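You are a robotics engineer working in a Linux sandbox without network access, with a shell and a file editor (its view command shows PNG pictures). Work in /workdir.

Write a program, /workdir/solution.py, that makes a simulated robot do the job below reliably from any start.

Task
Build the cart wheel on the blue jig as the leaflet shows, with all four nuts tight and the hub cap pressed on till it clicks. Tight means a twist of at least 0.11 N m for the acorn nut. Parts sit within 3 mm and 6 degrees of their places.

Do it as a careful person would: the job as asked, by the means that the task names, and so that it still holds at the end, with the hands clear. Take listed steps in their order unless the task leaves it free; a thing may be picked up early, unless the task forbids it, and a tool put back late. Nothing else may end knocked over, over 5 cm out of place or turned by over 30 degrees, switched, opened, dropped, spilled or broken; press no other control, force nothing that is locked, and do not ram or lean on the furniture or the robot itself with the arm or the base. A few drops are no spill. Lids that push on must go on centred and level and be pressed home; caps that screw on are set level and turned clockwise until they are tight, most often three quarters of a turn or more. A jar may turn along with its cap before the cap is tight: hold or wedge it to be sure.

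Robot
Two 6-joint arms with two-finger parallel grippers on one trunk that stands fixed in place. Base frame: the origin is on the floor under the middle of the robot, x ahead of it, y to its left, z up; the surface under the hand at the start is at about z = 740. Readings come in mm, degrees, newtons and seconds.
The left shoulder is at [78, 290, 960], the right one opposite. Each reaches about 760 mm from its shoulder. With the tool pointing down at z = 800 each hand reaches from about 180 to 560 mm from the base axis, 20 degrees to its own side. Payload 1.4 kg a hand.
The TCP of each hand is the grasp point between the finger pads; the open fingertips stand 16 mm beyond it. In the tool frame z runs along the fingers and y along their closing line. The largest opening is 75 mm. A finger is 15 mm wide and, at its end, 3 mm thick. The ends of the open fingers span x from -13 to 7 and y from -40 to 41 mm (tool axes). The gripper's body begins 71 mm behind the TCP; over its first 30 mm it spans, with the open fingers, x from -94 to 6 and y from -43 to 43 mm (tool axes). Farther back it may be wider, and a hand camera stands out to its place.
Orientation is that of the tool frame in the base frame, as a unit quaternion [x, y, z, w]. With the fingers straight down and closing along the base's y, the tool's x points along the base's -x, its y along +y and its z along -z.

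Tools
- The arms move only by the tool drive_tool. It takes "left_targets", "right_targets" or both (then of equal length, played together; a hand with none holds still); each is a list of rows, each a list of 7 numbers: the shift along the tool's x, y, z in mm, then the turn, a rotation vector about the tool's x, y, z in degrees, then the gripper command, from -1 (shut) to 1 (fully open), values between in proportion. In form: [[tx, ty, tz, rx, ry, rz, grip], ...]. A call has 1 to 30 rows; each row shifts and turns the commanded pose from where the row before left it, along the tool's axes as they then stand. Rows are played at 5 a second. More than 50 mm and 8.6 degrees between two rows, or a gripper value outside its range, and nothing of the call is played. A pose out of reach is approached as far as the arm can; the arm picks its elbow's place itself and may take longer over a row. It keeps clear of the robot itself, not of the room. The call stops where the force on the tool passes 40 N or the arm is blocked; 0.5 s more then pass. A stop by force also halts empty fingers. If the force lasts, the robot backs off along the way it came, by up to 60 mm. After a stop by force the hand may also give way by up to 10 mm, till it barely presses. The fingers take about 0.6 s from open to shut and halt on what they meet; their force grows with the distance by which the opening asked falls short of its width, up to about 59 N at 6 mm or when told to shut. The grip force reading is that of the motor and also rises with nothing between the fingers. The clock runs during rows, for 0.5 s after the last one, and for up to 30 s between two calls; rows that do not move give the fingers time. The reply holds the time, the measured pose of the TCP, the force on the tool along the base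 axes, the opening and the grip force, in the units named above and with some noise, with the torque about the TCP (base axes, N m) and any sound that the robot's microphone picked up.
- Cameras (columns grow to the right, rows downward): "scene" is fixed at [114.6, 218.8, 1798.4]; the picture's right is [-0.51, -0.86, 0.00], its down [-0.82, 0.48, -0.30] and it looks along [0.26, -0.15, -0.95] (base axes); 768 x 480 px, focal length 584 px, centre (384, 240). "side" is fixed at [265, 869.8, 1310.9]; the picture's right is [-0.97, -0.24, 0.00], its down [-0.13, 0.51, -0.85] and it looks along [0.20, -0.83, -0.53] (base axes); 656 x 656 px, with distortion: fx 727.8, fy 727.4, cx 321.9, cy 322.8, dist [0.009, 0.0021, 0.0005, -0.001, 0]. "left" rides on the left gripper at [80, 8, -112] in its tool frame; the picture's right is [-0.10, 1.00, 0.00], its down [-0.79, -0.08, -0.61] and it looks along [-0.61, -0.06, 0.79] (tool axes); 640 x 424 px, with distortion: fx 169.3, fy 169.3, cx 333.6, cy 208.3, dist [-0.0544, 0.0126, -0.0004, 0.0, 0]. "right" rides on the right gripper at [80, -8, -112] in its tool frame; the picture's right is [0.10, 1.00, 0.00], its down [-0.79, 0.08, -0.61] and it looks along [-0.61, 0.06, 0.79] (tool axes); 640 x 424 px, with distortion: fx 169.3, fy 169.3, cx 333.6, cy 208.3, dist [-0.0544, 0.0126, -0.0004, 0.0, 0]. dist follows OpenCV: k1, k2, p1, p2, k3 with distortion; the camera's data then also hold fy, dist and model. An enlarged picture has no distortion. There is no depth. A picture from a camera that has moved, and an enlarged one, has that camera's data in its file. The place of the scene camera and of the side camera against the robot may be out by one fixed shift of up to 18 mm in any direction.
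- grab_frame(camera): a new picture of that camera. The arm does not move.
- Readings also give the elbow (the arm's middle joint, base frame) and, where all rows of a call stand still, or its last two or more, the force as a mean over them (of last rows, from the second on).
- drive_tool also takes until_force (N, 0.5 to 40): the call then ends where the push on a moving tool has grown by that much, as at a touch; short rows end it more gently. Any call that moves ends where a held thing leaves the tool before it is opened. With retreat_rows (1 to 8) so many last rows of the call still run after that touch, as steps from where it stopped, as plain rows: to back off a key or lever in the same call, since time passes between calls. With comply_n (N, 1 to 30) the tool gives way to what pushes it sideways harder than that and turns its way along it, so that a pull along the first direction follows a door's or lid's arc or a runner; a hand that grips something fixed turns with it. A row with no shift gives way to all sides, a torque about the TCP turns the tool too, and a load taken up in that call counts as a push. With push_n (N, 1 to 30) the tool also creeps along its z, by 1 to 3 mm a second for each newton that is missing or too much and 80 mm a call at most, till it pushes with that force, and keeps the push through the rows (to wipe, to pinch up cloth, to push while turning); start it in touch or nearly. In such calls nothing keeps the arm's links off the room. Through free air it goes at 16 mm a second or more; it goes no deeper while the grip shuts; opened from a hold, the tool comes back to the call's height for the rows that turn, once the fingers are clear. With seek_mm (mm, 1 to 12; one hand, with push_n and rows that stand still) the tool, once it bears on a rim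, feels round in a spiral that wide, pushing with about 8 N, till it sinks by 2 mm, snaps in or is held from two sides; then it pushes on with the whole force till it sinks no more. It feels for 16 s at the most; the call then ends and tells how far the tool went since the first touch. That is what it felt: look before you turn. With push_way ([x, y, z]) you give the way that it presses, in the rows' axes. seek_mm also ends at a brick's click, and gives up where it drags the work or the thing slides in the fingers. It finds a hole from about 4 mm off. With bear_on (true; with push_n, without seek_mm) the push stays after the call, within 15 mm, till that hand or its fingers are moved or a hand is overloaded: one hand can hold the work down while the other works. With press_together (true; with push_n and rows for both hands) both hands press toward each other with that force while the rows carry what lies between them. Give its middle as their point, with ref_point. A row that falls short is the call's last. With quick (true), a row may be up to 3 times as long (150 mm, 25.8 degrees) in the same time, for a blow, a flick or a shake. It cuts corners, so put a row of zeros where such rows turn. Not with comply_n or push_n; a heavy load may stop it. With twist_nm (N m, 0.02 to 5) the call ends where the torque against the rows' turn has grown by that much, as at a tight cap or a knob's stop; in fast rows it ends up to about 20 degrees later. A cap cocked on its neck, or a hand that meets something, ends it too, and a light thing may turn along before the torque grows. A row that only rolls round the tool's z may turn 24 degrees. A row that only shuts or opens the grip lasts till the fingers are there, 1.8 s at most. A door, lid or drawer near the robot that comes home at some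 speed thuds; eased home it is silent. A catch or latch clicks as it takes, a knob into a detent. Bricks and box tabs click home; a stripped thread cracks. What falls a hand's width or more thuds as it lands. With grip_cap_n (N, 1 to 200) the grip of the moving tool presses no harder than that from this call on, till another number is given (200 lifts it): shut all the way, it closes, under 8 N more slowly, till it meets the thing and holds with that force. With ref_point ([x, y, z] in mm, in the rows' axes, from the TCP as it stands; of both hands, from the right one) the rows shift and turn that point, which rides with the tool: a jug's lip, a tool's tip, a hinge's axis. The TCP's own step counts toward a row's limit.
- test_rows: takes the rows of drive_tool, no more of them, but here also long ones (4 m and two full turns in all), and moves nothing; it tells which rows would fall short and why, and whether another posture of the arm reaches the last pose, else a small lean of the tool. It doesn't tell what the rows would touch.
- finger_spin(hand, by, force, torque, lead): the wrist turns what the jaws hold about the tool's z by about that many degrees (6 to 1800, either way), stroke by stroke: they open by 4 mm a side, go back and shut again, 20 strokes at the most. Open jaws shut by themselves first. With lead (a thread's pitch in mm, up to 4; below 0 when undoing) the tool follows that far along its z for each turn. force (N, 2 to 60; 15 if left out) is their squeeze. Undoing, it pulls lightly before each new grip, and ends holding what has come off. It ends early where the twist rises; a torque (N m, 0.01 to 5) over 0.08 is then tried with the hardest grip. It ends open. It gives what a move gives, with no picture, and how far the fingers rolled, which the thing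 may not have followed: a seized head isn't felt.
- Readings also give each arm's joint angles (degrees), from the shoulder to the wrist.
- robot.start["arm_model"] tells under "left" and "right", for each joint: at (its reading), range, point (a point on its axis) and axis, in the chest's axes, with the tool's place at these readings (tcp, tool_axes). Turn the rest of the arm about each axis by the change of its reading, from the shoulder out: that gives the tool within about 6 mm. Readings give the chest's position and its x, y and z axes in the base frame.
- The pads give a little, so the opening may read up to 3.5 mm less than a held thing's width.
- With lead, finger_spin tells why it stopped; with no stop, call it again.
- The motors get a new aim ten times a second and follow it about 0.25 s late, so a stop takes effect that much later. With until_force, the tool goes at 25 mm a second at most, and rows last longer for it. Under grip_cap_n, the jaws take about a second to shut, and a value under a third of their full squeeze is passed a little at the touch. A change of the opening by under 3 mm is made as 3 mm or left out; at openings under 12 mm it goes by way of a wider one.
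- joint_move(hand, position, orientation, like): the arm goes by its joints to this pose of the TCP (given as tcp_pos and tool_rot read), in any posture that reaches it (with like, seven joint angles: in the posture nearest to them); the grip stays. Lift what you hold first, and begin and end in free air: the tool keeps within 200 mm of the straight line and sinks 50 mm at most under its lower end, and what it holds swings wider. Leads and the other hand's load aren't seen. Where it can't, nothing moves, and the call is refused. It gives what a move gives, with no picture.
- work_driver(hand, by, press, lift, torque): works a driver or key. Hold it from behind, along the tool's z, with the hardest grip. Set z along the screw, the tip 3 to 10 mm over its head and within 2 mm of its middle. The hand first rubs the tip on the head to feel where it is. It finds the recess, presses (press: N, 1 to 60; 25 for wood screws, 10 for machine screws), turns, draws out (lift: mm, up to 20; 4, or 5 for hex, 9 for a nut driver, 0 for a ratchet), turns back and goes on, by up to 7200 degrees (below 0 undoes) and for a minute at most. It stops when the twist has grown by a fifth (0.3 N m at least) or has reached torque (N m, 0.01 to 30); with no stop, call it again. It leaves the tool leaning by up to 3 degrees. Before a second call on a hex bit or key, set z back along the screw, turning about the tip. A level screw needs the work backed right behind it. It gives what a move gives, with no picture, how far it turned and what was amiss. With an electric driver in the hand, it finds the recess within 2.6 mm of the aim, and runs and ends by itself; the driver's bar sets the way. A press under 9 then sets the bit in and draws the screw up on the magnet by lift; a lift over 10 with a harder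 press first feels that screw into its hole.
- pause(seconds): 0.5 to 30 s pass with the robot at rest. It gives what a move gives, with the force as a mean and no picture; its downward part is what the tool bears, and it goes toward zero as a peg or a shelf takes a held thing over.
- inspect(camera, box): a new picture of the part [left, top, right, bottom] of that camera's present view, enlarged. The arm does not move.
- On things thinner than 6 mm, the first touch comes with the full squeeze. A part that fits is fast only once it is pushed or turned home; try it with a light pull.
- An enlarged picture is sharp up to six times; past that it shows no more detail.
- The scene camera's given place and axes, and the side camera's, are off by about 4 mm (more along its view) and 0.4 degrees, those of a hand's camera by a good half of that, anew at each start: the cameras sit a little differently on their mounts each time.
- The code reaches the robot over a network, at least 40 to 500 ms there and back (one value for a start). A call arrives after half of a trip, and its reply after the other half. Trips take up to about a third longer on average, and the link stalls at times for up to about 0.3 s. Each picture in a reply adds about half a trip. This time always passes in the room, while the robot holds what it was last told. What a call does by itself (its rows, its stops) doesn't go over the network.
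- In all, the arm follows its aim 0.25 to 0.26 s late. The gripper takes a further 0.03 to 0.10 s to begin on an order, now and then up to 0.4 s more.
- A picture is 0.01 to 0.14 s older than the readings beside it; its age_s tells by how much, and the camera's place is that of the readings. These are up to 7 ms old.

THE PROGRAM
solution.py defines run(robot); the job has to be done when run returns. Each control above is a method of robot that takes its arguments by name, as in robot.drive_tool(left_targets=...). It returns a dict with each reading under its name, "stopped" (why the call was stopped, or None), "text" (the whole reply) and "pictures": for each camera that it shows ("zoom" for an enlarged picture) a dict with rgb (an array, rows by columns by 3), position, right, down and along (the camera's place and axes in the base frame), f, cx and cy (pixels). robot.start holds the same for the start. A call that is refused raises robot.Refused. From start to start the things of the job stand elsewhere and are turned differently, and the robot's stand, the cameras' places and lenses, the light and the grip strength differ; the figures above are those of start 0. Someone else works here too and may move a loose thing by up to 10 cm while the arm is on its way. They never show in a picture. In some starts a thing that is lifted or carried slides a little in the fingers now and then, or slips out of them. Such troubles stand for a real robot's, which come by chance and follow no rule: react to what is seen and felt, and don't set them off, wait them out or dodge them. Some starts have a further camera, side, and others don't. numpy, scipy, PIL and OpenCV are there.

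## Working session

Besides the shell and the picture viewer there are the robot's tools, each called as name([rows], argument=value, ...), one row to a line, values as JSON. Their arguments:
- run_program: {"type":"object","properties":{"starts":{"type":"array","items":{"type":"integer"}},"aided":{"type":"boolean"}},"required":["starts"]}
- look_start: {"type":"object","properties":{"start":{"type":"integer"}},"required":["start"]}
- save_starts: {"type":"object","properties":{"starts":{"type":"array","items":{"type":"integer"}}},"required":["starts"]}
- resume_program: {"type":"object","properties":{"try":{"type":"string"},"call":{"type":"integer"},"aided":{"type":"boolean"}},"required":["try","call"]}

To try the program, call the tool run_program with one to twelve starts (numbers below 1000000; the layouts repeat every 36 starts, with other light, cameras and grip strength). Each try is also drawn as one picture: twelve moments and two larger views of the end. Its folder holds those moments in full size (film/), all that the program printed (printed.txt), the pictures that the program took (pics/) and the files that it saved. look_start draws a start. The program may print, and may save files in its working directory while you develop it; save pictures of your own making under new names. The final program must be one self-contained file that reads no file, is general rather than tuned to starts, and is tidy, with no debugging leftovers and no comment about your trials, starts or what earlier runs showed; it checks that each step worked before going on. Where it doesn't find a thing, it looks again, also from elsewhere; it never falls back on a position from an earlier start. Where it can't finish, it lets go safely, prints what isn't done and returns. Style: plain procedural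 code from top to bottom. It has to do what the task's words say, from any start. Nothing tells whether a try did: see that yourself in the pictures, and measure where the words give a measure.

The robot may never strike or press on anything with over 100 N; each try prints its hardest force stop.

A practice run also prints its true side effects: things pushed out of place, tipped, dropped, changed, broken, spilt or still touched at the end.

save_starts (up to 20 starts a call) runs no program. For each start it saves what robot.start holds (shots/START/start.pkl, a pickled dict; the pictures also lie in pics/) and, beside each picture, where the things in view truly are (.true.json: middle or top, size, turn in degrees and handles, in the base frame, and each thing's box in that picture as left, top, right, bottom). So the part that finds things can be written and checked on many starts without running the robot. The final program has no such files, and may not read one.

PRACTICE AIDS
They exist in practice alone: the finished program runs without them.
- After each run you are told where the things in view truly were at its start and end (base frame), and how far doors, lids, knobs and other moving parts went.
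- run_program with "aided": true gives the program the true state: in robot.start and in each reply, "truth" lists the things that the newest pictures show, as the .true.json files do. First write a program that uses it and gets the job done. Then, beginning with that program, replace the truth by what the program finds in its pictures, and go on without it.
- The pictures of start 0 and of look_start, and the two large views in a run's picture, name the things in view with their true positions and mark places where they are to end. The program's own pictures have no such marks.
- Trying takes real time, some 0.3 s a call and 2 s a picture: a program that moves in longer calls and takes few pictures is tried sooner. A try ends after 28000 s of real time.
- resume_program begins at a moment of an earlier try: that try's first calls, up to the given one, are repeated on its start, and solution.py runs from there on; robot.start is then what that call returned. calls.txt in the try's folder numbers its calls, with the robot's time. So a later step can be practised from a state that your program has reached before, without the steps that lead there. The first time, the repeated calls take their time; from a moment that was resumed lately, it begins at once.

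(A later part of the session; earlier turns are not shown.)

```bash
cd /workdir && cat src/p3_vision.py src/p4_shapes.py
```

```text
# ---------------------------------------------------------------- seeing

def camera_frame(picture):
    u, _, v = np.linalg.svd(np.array([picture['right'], picture['down'], picture['along']]).T)
    return pose(u @ v, picture['position'])


def pixels(view, points):
    """Array positions of points given in the camera's frame."""
    return points[..., :2] / np.maximum(points[..., 2:], 1.0) * view['f'] + view['centre']


def look(hand, point, span):
    """An enlarged picture, about span wide at the point; None if the point is out of sight."""
    arm = arms[hand]
    lens = arm['lens']
    seen = apply(inv(hand_pose(hand) @ arm['mount']), point)
    ray = seen[:2] / max(seen[2], 1.0)
    r2 = min(ray @ ray, 4.0)
    middle = ray * (1 + lens['k'][0] * r2 + lens['k'][1] * r2 ** 2) * lens['f'] + lens['centre']
    if not ((middle > 0) & (middle < lens['size'])).all():
        return None
    half = lens['size'] / 2 * np.clip(span * lens['f'] * norm(seen) / seen[2] ** 2 / lens['size'][0], 1 / 6, 0.99)
    middle = np.clip(middle, half, lens['size'] - half)
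    return picture_of(hand, [int(v) for v in (*(middle - half), *(middle + half))])


def picture_of(hand, box):
    arm = arms[hand]
    picture = world['robot'].inspect(camera=hand, box=box)['pictures']['zoom']
    return {'hand': hand, 'pose': hand_pose(hand), 'mount': arm['mount'], 'width': arm['width'], 'slopes': {},
            'rgb': picture['rgb'], 'f': picture['f'], 'centre': np.array([picture['cx'], picture['cy']]) - 0.5}


def eye_of(view):
    return view['pose'] @ view['mount']


def in_picture(view, spots, border=3):
    return ((spots > border) & (spots < np.array(view['rgb'].shape[1::-1]) - 1 - border)).all(-1)


def sample(image, spots):
    spots = spots.astype('f4')
    return cv2.remap(image, spots[..., 0], spots[..., 1], cv2.INTER_LINEAR)


def slopes(view, blur):
    if blur not in view['slopes']:
        image = cv2.GaussianBlur(np.sqrt(view['rgb'].astype('f4') + 8) * 16, (0, 0), blur)
        view['slopes'][blur] = (cv2.Sobel(image, -1, 1, 0, scale=blur / 8), cv2.Sobel(image, -1, 0, 1, scale=blur / 8))
    return view['slopes'][blur]


def contrast(view, blur, spots, normals):
    """Strength of the picture's edges at the spots, as far as they run square to the normals."""
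    gx, gy = (sample(image, spots) for image in slopes(view, blur))
    nx, ny = normals[..., :1].astype('f4'), normals[..., 1:].astype('f4')
    return np.maximum(norm(gx * nx + gy * ny, axis=-1) - 0.7 * norm(gy * nx - gx * ny, axis=-1), 0)


def outline(shape, eye, spacing):
    """Points and tangents along a shape's edges, seen from the eye (all in the shape's frame)."""
    points, tangents = [], []
    for x, y, r, z in shape['rings']:
        n = int(np.clip(2 * np.pi * r / spacing, 10, 120))
        a = (np.arange(n) + 0.5) * 2 * np.pi / n
        points.append(np.c_[x + r * np.cos(a), y + r * np.sin(a), np.full(n, z)])
        tangents.append(np.c_[-np.sin(a), np.cos(a), np.zeros(n)])
    lines = list(shape['lines'])
    for x, y, r, low, high in shape['sides']:
        towards = np.arctan2(eye[1] - y, eye[0] - x)
        aside = np.arccos(min(1, r / np.hypot(eye[0] - x, eye[1] - y)))
        for a in (towards - aside, towards + aside):
            lines.append([np.array([x + r * np.cos(a), y + r * np.sin(a), z]) for z in (low, high)])
    for x, y, z, r in shape['balls']:
        away = np.array([x, y, z]) - eye
        right = unit(np.cross(away, [0, 0, 1]))
        up = unit(np.cross(right, away))
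        a = np.linspace(0.2, np.pi - 0.2, int(np.clip(np.pi * r / spacing, 5, 30)))[:, None]
        points.append([x, y, z] + r * (np.cos(a) * right + np.sin(a) * up))
        tangents.append(np.cos(a) * up - np.sin(a) * right)
    for a, b in lines:
        n = int(np.clip(norm(b - a) / spacing, 2, 24))
        points.append(a + (np.arange(n)[:, None] + 1) / (n + 1) * (b - a))
        tangents.append(np.tile(unit(b - a), (n, 1)))
    return np.vstack(points), np.vstack(tangents)


def hidden(points, eye, shape, margin):
    """Which points the shape, grown by the margin, hides from the eye (all in the shape's frame)."""
    way = eye - points + 1e-7
    out = np.zeros(len(points), bool)
    if shape['tubes']:
        x, y, inner, outer, low, high = np.array(shape['tubes'], float).T
        ox, oy, dx, dy, dz = points[:, :1] - x, points[:, 1:2] - y, way[:, :1], way[:, 1:2], way[:, 2:]
        flat = dx ** 2 + dy ** 2
        middle = -(ox * dx + oy * dy) / flat
        nearest = ox ** 2 + oy ** 2 - middle ** 2 * flat
        half = np.sqrt(np.maximum((outer + margin) ** 2 - nearest, 0) / flat)
        a, b = (low - margin - points[:, 2:]) / dz, (high + margin - points[:, 2:]) / dz
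        enter = np.maximum(np.maximum(np.minimum(a, b), middle - half), 0)
        leave = np.minimum(np.minimum(np.maximum(a, b), middle + half), 1)
        farthest = nearest + flat * np.maximum((enter - middle) ** 2, (leave - middle) ** 2)
        out |= ((leave > enter) & ((inner == 0) | (farthest > (inner - margin) ** 2))).any(1)
    for planes in shape['hulls']:
        rate = way @ planes[:, :3].T
        cross = (margin - planes[:, 3] - points @ planes[:, :3].T) / rate
        out |= np.where(rate > 0, cross, 1).min(1) > np.where(rate < 0, cross, 0).max(1)
    return out


def place_of(thing, views=()):
    """A thing's pose. That of a held thing is kept against its hand."""
    if not thing['holder']:
        return thing['pose']
    own = [view['pose'] for view in views if view['hand'] == thing['holder']]
    return (own[0] if own else hand_pose(thing['holder'])) @ thing['pose']


def visible_edges(view, thing, views, screens, spacing=7):
    """World points, pixel places and pixel normals of the edges of a thing that the view shows."""
    eye, place = eye_of(view), place_of(thing, views)
    local_eye = apply(inv(place), eye[:3, 3])
    points, tangents = outline(thing['shape'], local_eye, spacing * norm(local_eye) / view['f'])
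    shown = ~hidden(points, local_eye, thing['shape'], -0.2)
    points, tangents = apply(place, points[shown]), tangents[shown] @ place[:3, :3].T
    seen = apply(inv(eye), points)
    spots = pixels(view, seen)
    shown = in_picture(view, spots) & (seen[:, 2] > 20)
    for other in screens:
        if other is not thing and shown.any():
            back = inv(place_of(other, views))
            shown[shown] = ~hidden(apply(back, points[shown]), apply(back, eye[:3, 3]), other['shape'],
                                   other['shape']['margin'])
    along = unit(pixels(view, seen + 0.05 * tangents @ eye[:3, :3]) - spots)[shown]
    return points[shown], spots[shown], np.c_[-along[:, 1], along[:, 0]]


def nearest_edges(view, spots, normals, reach):
    """Distance along each normal to the likeliest edge, and how sure that edge is."""
    steps = np.arange(-2 * reach - 2, 2 * reach + 3) / 2
    blur = 1.0 if reach < 5 else 1.5 if reach < 10 else 2.5
    g = contrast(view, blur, spots[:, None] + steps[:, None] * normals[:, None], normals[:, None])
    peak = (g[:, 1:-1] >= g[:, 2:]) & (g[:, 1:-1] > g[:, :-2])
    score = peak * np.minimum(g[:, 1:-1], 10) * np.exp(-0.85 * (steps[1:-1] / reach) ** 2)
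    rows, best = np.arange(len(g)), score.argmax(1) + 1
    before, top, after = g[rows, best - 1], g[rows, best], g[rows, best + 1]
    distance = steps[best] + 0.25 * np.clip((before - after) / (before - 2 * top + after - 1e-9), -1, 1)
    return distance, np.clip(top / 2.2 - 0.6, 0, 1) * peak.any(1)


def pose_rows(frame, points, pull):
    """Change of the pixel distances for a small twist of the frame that carries the points."""
    pull = pull @ frame[:3, :3]
    return np.hstack([pull, np.cross(apply(inv(frame), points), pull) * RAD])


def fit(views, things, free, screens=(), reaches=(10, 6, 3, 2, 2)):
    """Lays the things' edges on those of the views.

    free lists (view or thing, six spreads): these poses are corrected in place. Each thing is told as 'match'
    which share of its edges was found, and as 'count' how many were in sight.
    """
    before = [item['pose'].copy() for item, _ in free]
    spreads = block_diag(*(np.diag(spread) if np.ndim(spread) == 1 else spread for _, spread in free))
    firm = inv(spreads @ spreads.T + 1e-6 * np.eye(len(spreads)))
    screens = [*things, *screens, *(fingers_of(view) for view in views)]
    for reach in reaches:
        found = []
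        for view, (index, thing) in itertools.product(views, enumerate(things)):
            others = [s for s in screens if not (s['kind'] == thing['kind'] == 'fingers')]
            points, spots, normals = visible_edges(view, thing, views, others)
            if not len(points):
                continue
            eye = eye_of(view)
            seen = apply(inv(eye), points)
            pull = np.c_[normals, -(normals * seen[:, :2]).sum(1) / seen[:, 2]] * view['f'] / seen[:, 2:]
            pull = pull @ eye[:3, :3].T
            rows = np.zeros((len(points), len(firm)))
            for k, (item, _) in enumerate(free):
                if item is thing:
                    rows[:, 6 * k:6 * k + 6] = pose_rows(place_of(thing, views), points, pull)
                elif 'hand' in item:
                    sign = int(item['hand'] == thing['holder']) - int(item is view)
                    rows[:, 6 * k:6 * k + 6] = sign * pose_rows(item['pose'], points, pull)
            found.append((rows, *nearest_edges(view, spots, normals, reach), np.full(len(points), index)))
        if not found:
            break
        rows, distance, sure, owner = (np.concatenate(column) for column in zip(*found))
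        back = -np.concatenate([untwist(inv(start) @ item['pose']) for start, (item, _) in zip(before, free)])
        step, scale = np.zeros(len(firm)), max(reach / 3, 0.8)
        for _ in range(6):
            weight = 0.3 * sure / (1 + ((distance - rows @ step) / scale) ** 2) ** 2 / scale ** 2
            step = np.linalg.solve(rows.T @ (rows * weight[:, None]) + firm, rows.T @ (weight * distance) + firm @ back)
        for k, (item, _) in enumerate(free):
            item['pose'] = item['pose'] @ twist(step[6 * k:6 * k + 6])
    for index, thing in enumerate(things):
        good = (sure * (abs(distance - rows @ step) < 1.3))[owner == index] if found else []
        thing['count'], thing['match'] = len(good), float(np.sum(good) / max(len(good), 8))


def sweep(views, things, shifts, screens=(), blur=2.0):
    """How well the things' edges show in the views for each of the shifts (world axes)."""
    total, count = np.zeros(len(shifts)), 0
    screens = [*things, *screens, *(fingers_of(view) for view in views if things[0]['kind'] != 'fingers')]
    for view in views:
        edges = [visible_edges(view, thing, views, screens) for thing in things]
        points, _, normals = (np.vstack(column) for column in zip(*edges))
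        keep = np.linspace(0, len(points) - 1, min(len(points), 90)).astype(int)
        count += len(keep)
        back = inv(eye_of(view))
        for first in range(0, len(shifts) if len(keep) else 0, 2000):
            spots = pixels(view, apply(back, points[keep]) + shifts[first:first + 2000, None] @ back[:3, :3].T)
            total[first:first + 2000] += np.minimum(contrast(view, blur, spots, normals[keep]) / 6, 1).sum(1)
    return total / max(count, 12)


def grid(*axes):
    """Shifts on a grid; each axis is (direction, reach, step)."""
    ranges = [np.arange(-int(reach / step), int(reach / step) + 1) * step for _, reach, step in axes]
    return np.stack(np.meshgrid(*ranges), -1).reshape(-1, len(axes)) @ np.array([way for way, _, _ in axes], float)


def level_grid(reach, step):
    return grid(((1, 0, 0), reach, step), ((0, 1, 0), reach, step))


def across_grid(view, point, reach, step):
    """Shifts square to the ray from the view's eye to the point."""
    ray = unit(point - eye_of(view)[:3, 3])
    right = unit(np.cross(ray, eye_of(view)[:3, 1]))
    return grid((right, reach, step), (np.cross(ray, right), reach, step))


def best_shift(views, things, shifts, screens=(), blur=2.0):
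    scores = sweep(views, things, shifts, screens, blur) - 0.04 * norm(shifts, axis=1) / norm(shifts, axis=1).max()
    return shift(*shifts[scores.argmax()]), scores.max()


def on_plane(view, spots, height):
    """Where the rays through the spots meet the level plane at that height."""
    eye = eye_of(view)
    spots = np.atleast_2d(spots)
    rays = np.c_[(spots - view['centre']) / view['f'], np.ones(len(spots))] @ eye[:3, :3].T
    return eye[:3, 3] + rays * (height - eye[2, 3]) / np.minimum(rays[:, 2:], -0.05)


# ---------------------------------------------------------------- the shapes

def shape(rings=(), sides=(), tubes=(), balls=(), lines=(), hulls=(), margin=0.5):
    """Edges and bodies. Rings are (r, z), sides (r, low, high), tubes (inner, outer, low, high), balls (z, r)."""
    def centred(items):
        return [(0, 0, *item) for item in items]
    return {'rings': centred(rings), 'sides': centred(sides), 'tubes': centred(tubes), 'balls': centred(balls),
            'lines': list(lines), 'hulls': [ConvexHull(corners).equations for corners in hulls], 'margin': margin}


def merged(*shapes):
    out = {key: [item for one in shapes for item in one[key]] for key in shapes[0] if key != 'margin'}
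    return {**out, 'margin': shapes[0]['margin']}


def moved(one, x, y):
    out = {key: [(item[0] + x, item[1] + y, *item[2:]) for item in one[key]]
           for key in ('rings', 'sides', 'tubes', 'balls')}
    out['lines'] = [(a + [x, y, 0], b + [x, y, 0]) for a, b in one['lines']]
    out['hulls'] = [np.c_[p[:, :3], p[:, 3] - p[:, :2] @ [x, y]] for p in one['hulls']]
    return {**out, 'margin': one['margin']}


def corners(count, across, z, turn=0.0):
    a = (turn + (np.arange(count) + 0.5) * 360 / count) * RAD
    r = across / 2 / np.cos(np.pi / count)
    return np.c_[r * np.cos(a), r * np.sin(a), np.full(count, z)]


def loop(points):
    return [(points[i - 1], points[i]) for i in range(len(points))]


def hexagon(across, low, high):
    """A six-sided prism with its flats towards x."""
    foot, top = corners(6, across, low), corners(6, across, high)
    return shape(lines=loop(foot) + loop(top) + list(zip(foot, top)), hulls=[np.vstack([foot, top])])


def at_studs(one):
    return merged(*(moved(one, x, y) for x, y in STUDS))


STUDS = [(x, y) for x in (28.28, -28.28) for y in (-28.28, 28.28)]
POST_TOP, PIN_TOP = 40.5, 72.3
PLATE = corners(4, 170, 10.0)

SHAPES = {
    'jig': merged(
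        shape(rings=[(4.1, PIN_TOP), (10, 12.8)], sides=[(5.9, 13, 70)], tubes=[(0, 5.9, 0, 71)],
              lines=loop(PLATE) + loop(corners(4, 170, 1.0)), hulls=[np.vstack([PLATE, corners(4, 170, 0.0)])]),
        at_studs(shape(rings=[(12.03, POST_TOP)], sides=[(12.03, 10, POST_TOP)], tubes=[(7.3, 12.03, 0, POST_TOP)],
                       lines=loop(corners(6, 13.55, POST_TOP, 30)))),
        *(moved(shape(lines=loop(corners(6, 10, 13.8))), x, y) for x in (72, -72) for y in (72, -72))),
    'bolt': merged(hexagon(13.05, 0.75, 5.3), shape(rings=[(2.95, 22.2)], sides=[(3.95, 6, 20)], tubes=[(0, 3.85, 0, 20.5)])),
    'lower bearing': shape(rings=[(16.5, 2), (12.6, 12), (7.8, 12)], sides=[(14, 4, 11)],
                           tubes=[(6.2, 14, 0, 11.2), (6.2, 16.5, 0, 2)]),
    'upper bearing': shape(rings=[(14, 0.7), (16.55, 11.5), (11.8, 12), (8.55, 12), (6.7, 12)], sides=[(14, 1, 9)],
                           tubes=[(6.2, 14, 0.7, 11.2), (6.2, 16.5, 10.3, 11.5)]),
    'spacer': shape(rings=[(9.3, 1.2), (9.3, 28), (6.15, 28.1)], sides=[(9.3, 2, 27)], tubes=[(6.15, 9.3, 1.2, 28)]),
    'red rim half': merged(
        shape(rings=[(70, 1.9), (62.4, 32.5), (14.05, 52.7)], sides=[(16.5, 36, 51)],
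              tubes=[(60, 69.5, 0, 1.9), (14.05, 62.4, 0, 32.5), (14.05, 16.5, 0, 52)]),
        at_studs(shape(rings=[(4.75, 33.5)]))),
    'tyre': shape(rings=[(63, 1.5), (63, 41), (101, 36)], tubes=[(63, 101, 6, 36), (63, 85, 1.5, 41)]),
    'white rim half': merged(
        shape(rings=[(69.9, 14.3), (60.1, 15), (17.5, 2.6)],
              tubes=[(17.5, 62, 0, 2.6), (60.1, 62.4, 0, 15), (60.1, 69.9, 13, 14.3)]),
        at_studs(shape(rings=[(4.77, 2.6)]))),
    'washer': shape(rings=[(9.25, 0.5), (9.25, 2.55), (4.35, 2.5)], tubes=[(4.35, 9.25, 0.5, 2.5)]),
    'nut': merged(hexagon(13.9, 0, 15.8), shape(balls=[(16.3, 6.3)], tubes=[(0, 5.5, 0, 20)])),
    'seal': shape(rings=[(16, 1), (16, 7), (6.3, 7)], sides=[(16, 1, 7)], tubes=[(6.3, 16, 1, 7)]),
    'cap': shape(rings=[(19.7, 0.6), (18.7, 30.2)], sides=[(19.7, 2, 24)], tubes=[(0, 19.7, 0.6, 27), (0, 18.7, 1, 30.2)]),
}

# One finger in the hand's frame, y counted from its pad: the tip, the part behind it, and its edges in the picture.
CORNER = np.array([4.0, 0, 16.8])
KNUCKLE = [[4.4, 0, -10.2], [4.4, 7.6, -10.2], [-30.5, 0, -10.2], [-29, 7.6, -10.2]]
FINGER = [np.array([[4, 0, 16.9], [4.6, 2.5, 16.9], [-7.6, 0, 16.4], [-7.6, 2.5, 16.4], *KNUCKLE]),
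          np.array([*KNUCKLE, [5, 0, -58], [5, 27, -52], [-70, 0, -58], [-66, 27, -52]])]
FINGER_EDGE = np.array([[4.67, 12.16, -22], [4.34, 7.56, -10.24], [4.6, 2.45, 16.93], [3.44, 0, 16.93],
                        [-7.57, -0.04, 16.44], [-28.56, 0.35, -8]])
PALM = np.array(list(itertools.product((-94, 8), (-50, 50), (-71, -190))), float)


def thing_of(kind, place, holder=None):
    return {'kind': kind, 'shape': SHAPES[kind], 'pose': place, 'holder': holder}


def both_fingers(points, width):
    return [(points + [0, width / 2, 0]) * [1, s, 1] for s in (1, -1)]


def finger_shape(width):
    return shape(lines=[edge for points in both_fingers(FINGER_EDGE, width) for edge in loop(points)[1:]])


def fingers_of(view):
    if 'fingers' not in view:
        hulls = [points for part in FINGER for points in both_fingers(part, view['width'])]
        view['fingers'] = {'kind': 'fingers', 'holder': view['hand'], 'pose': np.eye(4),
                           'shape': shape(hulls=[*hulls, PALM], margin=0.7)}
    return view['fingers']


def hand_points(hand, width):
    """Points all over the fingers, the palm and the camera."""
    camera = arms[hand]['mount']
    bodies = [*(points for part in FINGER for points in both_fingers(part, width)), PALM,
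              apply(camera, list(itertools.product((-16, 16), (-16, 16), (-26, 6))))]
    return np.vstack([(body[:, None] + body)[np.triu_indices(8)] / 2 for body in bodies])


def clearance(points, things):
    """The least distance of the points from the things and the table."""
    least = points[:, 2].min() - TABLE
    for thing in things:
        if norm(points - thing['pose'][:3, 3], axis=1).min() > 150:
            continue
        local = apply(inv(thing['pose']), points)
        for x, y, inner, outer, low, high in thing['shape']['tubes']:
            r = np.hypot(local[:, 0] - x, local[:, 1] - y)
            gaps = [r - outer, (inner or -99) - r, low - local[:, 2], local[:, 2] - high]
            least = min(least, np.max(gaps, axis=0).min())
        for planes in thing['shape']['hulls']:
            least = min(least, (local @ planes[:, :3].T + planes[:, 3]).max(1).min())
    return least
```

```bash
cd /workdir && cat src/p5_setup.py src/p6_survey.py
```

```text
# ---------------------------------------------------------------- getting to know the arms

def wake(robot):
    world.update(robot=robot, jig=None, loose=[], built=[])
    for hand in SIDE:
        picture, tool = robot.start['pictures'][hand], read_tool(robot.start, hand)
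        q, mount = solve_joints(hand, tool), inv(tool) @ camera_frame(picture)
        arms[hand] = {'q': q, 'aim': q, 'side': np.zeros(6), 'play': np.zeros(6), 'opening': 75.0, 'held': None,
                      'lead': np.array([-FRICTION, FRICTION]), 'errors': np.zeros(len(ERROR_SIZES)),
                      'patch': np.eye(4), 'sightings': [], 'mount': mount,
                      'lens': {'f': picture['f'], 'k': picture.get('dist', (0, 0)),
                               'centre': np.array([picture['cx'], picture['cy']]),
                               'size': np.array(picture['rgb'].shape[1::-1])}}
    take_readings(robot.start)


def heading(hand, point):
    """The direction from the arm's foot to the point."""
    return np.arctan2(point[1] - 300 * SIDE[hand], point[0] - 60) / RAD


def within_reach(hand, point, yaw, tilt):
    """A hand pose at the point, leaning by tilt or as much more as it takes to get there."""
    poses = [pose(pointing(yaw, t), point) for t in np.arange(tilt, 56, 3)]
    return next((p for p in poses if joint_room(hand, p) > 4), poses[-1])


def raised(hand, target):
    """The target, raised until the hand and what it holds pass over all that stands on the table."""
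    held = arms[hand]['held']
    lowest = apply(target, hand_points(hand, 0))[:, 2].min()
    if held:
        lowest = min(lowest, (target @ held['pose'])[2, 3])
    return shift(z=max(TABLE + 105 - lowest, 0)) @ target


def travel(hand, target, opening=None):
    """Up, over and down to the target; the other hand makes room first."""
    gap = hand_pose(OTHER[hand])[:3, 3] - target[:3, 3]
    if -gap[1] * SIDE[hand] < 165 and norm(gap[:2]) < 330:
        park(OTHER[hand])
    arms[hand]['patch'] = np.eye(4)
    stops = [hand_pose(hand)]
    for stop in (raised(hand, stops[0]), raised(hand, target), target):
        if norm(untwist(inv(stops[-1]) @ stop)) > 4:
            stops.append(stop)
    move(hand, *(stops[1:] or [target]), opening=opening)


def park(hand):
    travel(hand, pose(pointing(0, 8), (330, 380 * SIDE[hand], TABLE + 190)))


def blue_patch(view):
    """The outline of the largest blue area."""
    tone = tones(cv2.GaussianBlur(view['rgb'], (0, 0), 1.2)) - wood_tone(view)
    mask = cv2.morphologyEx((tone[..., 2] - tone[..., 1] > 0.66).astype('u1'), cv2.MORPH_OPEN, np.ones((3, 3)))
    contours = cv2.findContours(mask, cv2.RETR_EXTERNAL, cv2.CHAIN_APPROX_SIMPLE)[0]
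    hulls = [cv2.convexHull(contour) for contour in contours]
    areas = [cv2.contourArea(on_plane(view, hull[:, 0], TABLE + 10)[:, :2].astype('f4')) for hull in hulls]
    fitting = [(cv2.contourArea(hull), i) for i, hull in enumerate(hulls) if 0.4 < areas[i] / 170 ** 2 < 2.2]
    return hulls[max(fitting)[1]] if fitting else None


def onto_blue(view, hull):
    """Corrects the view's pose until the jig's plate lies on the blue area."""
    rim = apply(world['jig']['pose'], np.vstack([np.linspace(a, b, 7)[1:-1] for a, b in loop(PLATE - [0, 0, 3])]))
    start, spread, step = view['pose'], np.array([15, 15, 10, 3, 3, 4]), np.zeros(6)

    def distances(six):
        spots = pixels(view, apply(inv(start @ twist(six) @ view['mount']), rim))
        return np.array([cv2.pointPolygonTest(hull, (float(u), float(v)), True) for u, v in spots]) / 3
    for _ in range(12):
        miss = distances(step)
        rows = np.array([(distances(step + 0.1 * e) - miss) / 0.1 for e in np.eye(6)]).T
        weight = 1 / np.sqrt(1 + miss ** 2)
        step -= np.linalg.solve(rows.T @ (rows * weight[:, None]) + np.diag(spread ** -2.0),
                                rows.T @ (weight * miss) + step / spread ** 2)
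    view['pose'] = start @ twist(step)


def find_jig():
    for hand, x, y in itertools.product(SIDE, (380, 440), (120, 0, 240)):
        spot = (x, y * SIDE[hand], TABLE + 230)
        travel(hand, within_reach(hand, spot, 0, 18))
        view = picture_of(hand, [110, 20, 530, 298])
        hull = blue_patch(view)
        if hull is not None:
            middle, sides, turn = cv2.minAreaRect(on_plane(view, hull[:, 0], TABLE + 7)[:, :2].astype('f4'))
            if 130 < min(sides) and max(sides) < 230:
                world['jig'] = thing_of('jig', pose(rz(wrap(turn, 90)), (*middle, TABLE)))
                return
    raise Trouble('the blue jig was not found')


def record(view):
    """Keeps the view's measured pose for the arm's error model."""
    arm = arms[view['hand']]
    arm['sightings'].append((arm['q'].copy(), arm['play'].copy(), inv(world['jig']['pose']) @ view['pose']))
    fit_errors(view['hand'])


def measure_fingers(hand):
    """Finds where the camera truly sits against the fingers."""
    arm = arms[hand]
    for turn in (0, 15, -15, 30):
        move(hand, within_reach(hand, (360, (480 - 2 * abs(turn)) * SIDE[hand], TABLE + 140), turn, 5))
        view = look(hand, apply(hand_pose(hand), (-5, 0, 5)), 130)
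        fingers = {'kind': 'fingers', 'holder': None, 'pose': view['pose'], 'shape': finger_shape(arm['width'])}
        for reach, step, blur in ((7, 0.7, 3.0), (2, 0.25, 2.0)):
            shifts = grid(*((way, reach, step) for way in np.eye(3)))
            fingers['pose'] = best_shift([view], [fingers], shifts, blur=blur)[0] @ fingers['pose']
        fit([view], [fingers], [(fingers, [3, 3, 3, 0.15, 0.15, 0.15])])
        dbg('fingers', hand, fingers['match'], untwist(inv(view['pose']) @ fingers['pose']))  #D
        if fingers['match'] > 0.85:
            arm['mount'] = inv(fingers['pose']) @ eye_of(view)
            return
    raise Trouble(f'the {hand} camera could not measure its fingers')


def align(view, things, point, reach, screens=()):
    """Shifts the view's pose square to its ray, so that the things' edges roughly meet the picture's."""
    step = max(2.5 * apply(inv(eye_of(view)), point)[2] / view['f'], reach / 14)
    view['pose'] = inv(best_shift([view], things, across_grid(view, point, reach, step), screens, 2.5)[0]) @ view['pose']


def calibrate(hand):
    """Measures the hand's true pose against the jig in a round of postures."""
    jig, s, arm = world['jig'], SIDE[hand], arms[hand]
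    postures = [(-130, 70, 200, 0, 18), (-90, 40, 140, -35, 28), (-50, 20, 130, 30, 35), (-170, -20, 130, 25, 15),
                (-190, 110, 120, -20, 10), (-130, 230, 160, -40, 15), (-70, 330, 170, -35, 20),
                (0, 220, 140, -15, 35), (-70, 60, 125, 5, 25)]
    for x, y, z, yaw, tilt in postures:
        spot = jig['pose'][:3, 3] + [x, y * s, z]
        travel(hand, within_reach(hand, spot, heading(hand, spot) + yaw * s, tilt))
        view = look(hand, apply(jig['pose'], (0, 0, 20)), 420 if len(arm['sightings']) < 2 else 300)
        if view is None:
            continue
        guess = view['pose']
        for by_colour in ((True,) if len(arm['sightings']) < 2 else (False, True)):
            view['pose'] = guess
            hull = blue_patch(view) if by_colour else None
            if hull is not None:
                onto_blue(view, hull)
            align(view, [jig], jig['pose'][:3, 3], 9)
            fit([view], [jig], [(view, [8, 8, 8, 3, 3, 3])], reaches=(16, 10, 6, 3, 2, 2))
            dbg('cal', hand, by_colour, jig['match'], jig['count'], untwist(inv(guess) @ view['pose']))  #D
            if jig['match'] > 0.65 and jig['count'] > 120:
                record(view)
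                break
    if len(arm['sightings']) < 5:
        raise Trouble(f'the {hand} camera could not measure the jig')


def get_ready():
    for hand in SIDE:
        park(hand)
        measure_fingers(hand)
    find_jig()
    for hand in SIDE:
        calibrate(hand)
        if hand == 'left':
            foot = twist(arms[hand]['errors'][:6] * [1, 1, 0, 0, 0, 1])
            world['jig']['pose'] = inv(foot) @ world['jig']['pose']
            arms[hand]['errors'][[0, 1, 5]] = 0
            fit_errors(hand)
        park(hand)


# ---------------------------------------------------------------- finding the parts

# kind: how many there are, their colour, height of their foot and of their face, inner and outer radius, symmetry
KINDS = {
    'tyre': (1, 'dark', 0, 40, 68, 100, 0),
    'red rim half': (1, 'red', 0, 30, 0, 66, 90),
    'white rim half': (1, 'white', 0, 10, 20, 68, 90),
    'cap': (1, 'dark', 0, 20, 0, 20, 0),
    'seal': (1, 'orange', 0, 7, 7, 16, 0),
    'lower bearing': (1, 'metal', 0, 10, 6, 16, 0),
    'upper bearing': (1, 'metal', 0, 10, 6, 16, 0),
    'spacer': (1, 'yellow', 0, 16, 0, 10, 0),
    'washer': (4, 'yellow', 17, 19, 0, 9, 0),
    'nut': (4, 'metal', 0, 18, 0, 7, 60),
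    'bolt': (4, 'metal', 0, 10, 0, 7, 60),
}
LOOKOUTS = [(410, 230, 5), (410, 420, 5), (410, 50, 8), (540, 380, 22), (540, 170, 22), (330, 330, 0), (330, 110, 0),
            (480, 520, 15), (520, 20, 25)]
CELL = 2.0


def tones(rgb):
    """Brightness, redness and blueness, all as logarithms."""
    r, g, b = np.moveaxis(np.log(rgb.astype('f4') + 10), -1, 0)
    return np.stack([(r + g + b) / 3, r - g, b - g], -1)


def colour_share(tone, colour):
    """How much tones, taken against that of the wood, are of the colour (0 to 1)."""
    def above(value, level, width):
        return np.clip((value - level) / width + 0.5, 0, 1)
    light, red, blue = np.moveaxis(tone, -1, 0)
    grey = above(blue - red, 0.3, 0.2)
    return {'dark': grey * above(-light, 0.35, 0.3),
            'white': grey * above(light, 0.1, 0.2),
            'metal': np.maximum(grey, above(-light, 0.8, 0.3)),
            'red': above(red, 0.25, 0.2) * above(blue, 0.1, 0.2),
            'orange': above(red, 0.15, 0.12) * above(-blue, 0.05, 0.15),
            'yellow': above(-blue, 0.2, 0.16),
            'wood': above(-abs(blue), -0.22, 0.1) * above(-abs(red), -0.14, 0.08)}[colour]


def wood_tone(view):
    tone = tones(view['rgb'][::4, ::4]).reshape(-1, 3)
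    warm = (tone[:, 1] > 0.08) & (tone[:, 1] < 0.45) & (tone[:, 2] < -0.15)
    return np.median(tone[warm] if warm.sum() > 200 else tone, axis=0)


def silhouette_mask(view, things):
    """The parts of the picture that these things, the fingers and the palm cover."""
    mask = np.zeros(view['rgb'].shape[:2], 'u1')
    bodies = [apply(view['pose'], p) for part in FINGER for p in both_fingers(part, view['width'])]
    bodies.append(apply(view['pose'], PALM * [1, 1, 0] + [0, 0, -71]))
    for thing in things:
        if thing['kind'] == 'jig':
            bodies.append(apply(thing['pose'], np.vstack([PLATE, corners(4, 172, 0.0), corners(4, 80, 60.0)])))
        for x, y, _, outer, low, high in thing['shape']['tubes']:
            bodies.append(apply(thing['pose'], np.vstack([corners(16, 2 * outer + 5, z) for z in (low, high)]) + [x, y, 0]))
    for body in bodies:
        seen = apply(inv(eye_of(view)), body)
        if seen[:, 2].min() > 10:
            cv2.fillConvexPoly(mask, cv2.convexHull(pixels(view, seen).astype('i4')), 1)
    return cv2.dilate(mask, np.ones((3, 3)))


def candidates(view, kind, known):
    """Places on the table where the picture has the kind's colour in about its size, best first."""
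    _, colour, _, face, inner, outer, _ = KINDS[kind]
    eye = eye_of(view)
    cells = np.arange(-380, 380, CELL)
    ground = np.stack(np.meshgrid(cells + eye[0, 3] + 80, cells + eye[1, 3], [TABLE + face], indexing='ij'), -1)[:, :, 0]
    spots = pixels(view, apply(inv(eye), ground))
    open_ground = in_picture(view, spots) * (sample(silhouette_mask(view, known), spots) == 0).astype('f4')
    tone = sample(tones(cv2.GaussianBlur(view['rgb'], (0, 0), 0.7)), spots) - wood_tone(view)
    radius = np.hypot(*np.meshgrid(*[np.arange(-int(outer / CELL) - 14, int(outer / CELL) + 15) * CELL] * 2))

    def mean(values, low, high, least):
        kernel = ((radius >= low) & (radius <= high)).astype('f4')
        return (cv2.filter2D((values * open_ground).astype('f4'), -1, kernel / kernel.sum())
                / np.maximum(cv2.filter2D(open_ground, -1, kernel / kernel.sum()), least))
    share = colour_share(tone, colour)
    score = mean(share, inner, outer, 0.8) - mean(share, outer + 12, outer + 26, 0.2)
    score *= mean(colour_share(tone, 'wood'), outer + 12, outer + 26, 0.2) > 0.55
    score *= norm(ground[..., :2] - eye[:2, 3] - [80, 0], axis=-1) < 250
    peaks = (score > (0.2 if outer < 12 else 0.4)) & (score == cv2.dilate(score, np.ones((9, 9))))
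    return [ground[i, j] for i, j in sorted(np.argwhere(peaks), key=lambda at: -score[at[0], at[1]])[:9]]


def locate(views, thing, reach, screens=(), turn=None, rise=6):
    """Corrects the pose of an upright thing, which lies within reach, rise and turn of where it is thought to be."""
    size, symmetry = KINDS[thing['kind']][5:]
    turn = symmetry / 2 if turn is None else turn
    start, eye = thing['pose'], eye_of(views[0])
    ray = unit(start[:3, 3] - eye[:3, 3])
    depth = apply(inv(eye), start[:3, 3])[2]
    step = max(2.2 * depth / views[0]['f'], reach / 14)
    shifts = grid(((1, 0, 0), reach, step), ((0, 1, 0), reach, step), (ray, rise, step * depth / (size + 5)))
    trials = []
    for yaw in np.arange(-turn, turn + 0.1, 4 if size > 50 else 10) if symmetry else [0]:
        thing['pose'] = start @ pose(rz(yaw))
        step_by, score = best_shift(views, [thing], shifts, screens)
        trials.append((score, step_by @ thing['pose']))
    thing['pose'] = max(trials, key=lambda trial: trial[0])[1]
    fit(views, [thing], [(thing, [3, 3, rise / 2, 0.5, 0.5, 6 if symmetry else 0])], screens, reaches=(7, 4, 3, 2, 2))
    return thing['match']


def identify(view, spot, colour, size, screens):
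    """The kind of part of that colour and about that size that best explains the picture at the spot."""
    trials = []
    for kind, (_, own_colour, foot, _, _, outer, _) in KINDS.items():
        if own_colour == colour and 0.35 < outer / size < 2.8:
            thing = thing_of(kind, pose(at=(*spot[:2], TABLE + foot)))
            locate([view], thing, 8 + outer / 5, screens, rise=8)
            trials.append(thing)
    dbg('identify', spot, [(t['kind'], round(t['match'], 2), t['count']) for t in trials])  #D
    return max(trials, key=lambda thing: thing['match'])


def everything():
    return [world['jig'], *world['built'], *world['loose']]


def missing():
    have = [thing['kind'] for thing in everything()] + [arm['held']['kind'] for arm in arms.values() if arm['held']]
    return [kind for kind in KINDS if have.count(kind) < KINDS[kind][0]]


def scan(hand):
    """Adds the missing parts that the hand's camera sees from where it is."""
    view = picture_of(hand, [90, 0, 550, 305])
    tried = []
    for kind in KINDS:
        _, colour, _, _, _, outer, _ = KINDS[kind]
        for spot in candidates(view, kind, everything()) if kind in missing() else []:
            near = [thing['pose'][:2, 3] for thing in world['loose']] + [at for at, was in tried if was == colour]
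            if kind not in missing() or any(norm(spot[:2] - at) < 14 for at in near):
                continue
            tried.append((spot[:2], colour))
            close = look(hand, spot, 3.4 * outer + 30)
            thing = close and identify(close, spot, colour, outer, everything())
            if thing and thing['match'] > 0.5 and thing['kind'] in missing():
                world['loose'].append(thing)


def survey(near=None, wanted=None):
    """Looks over the table from one lookout after the other, until nothing wanted is missing."""
    spots = [(hand, np.array([x, y * SIDE[hand], TABLE + 225]), tilt) for x, y, tilt in LOOKOUTS for hand in SIDE]
    if near is not None:
        spots.sort(key=lambda spot: norm(spot[1][:2] - near[:2]))
    for hand, spot, tilt in spots:
        if not any(kind == wanted or wanted is None for kind in missing()):
            return
        travel(hand, within_reach(hand, spot, 0, tilt))
        scan(hand)
```

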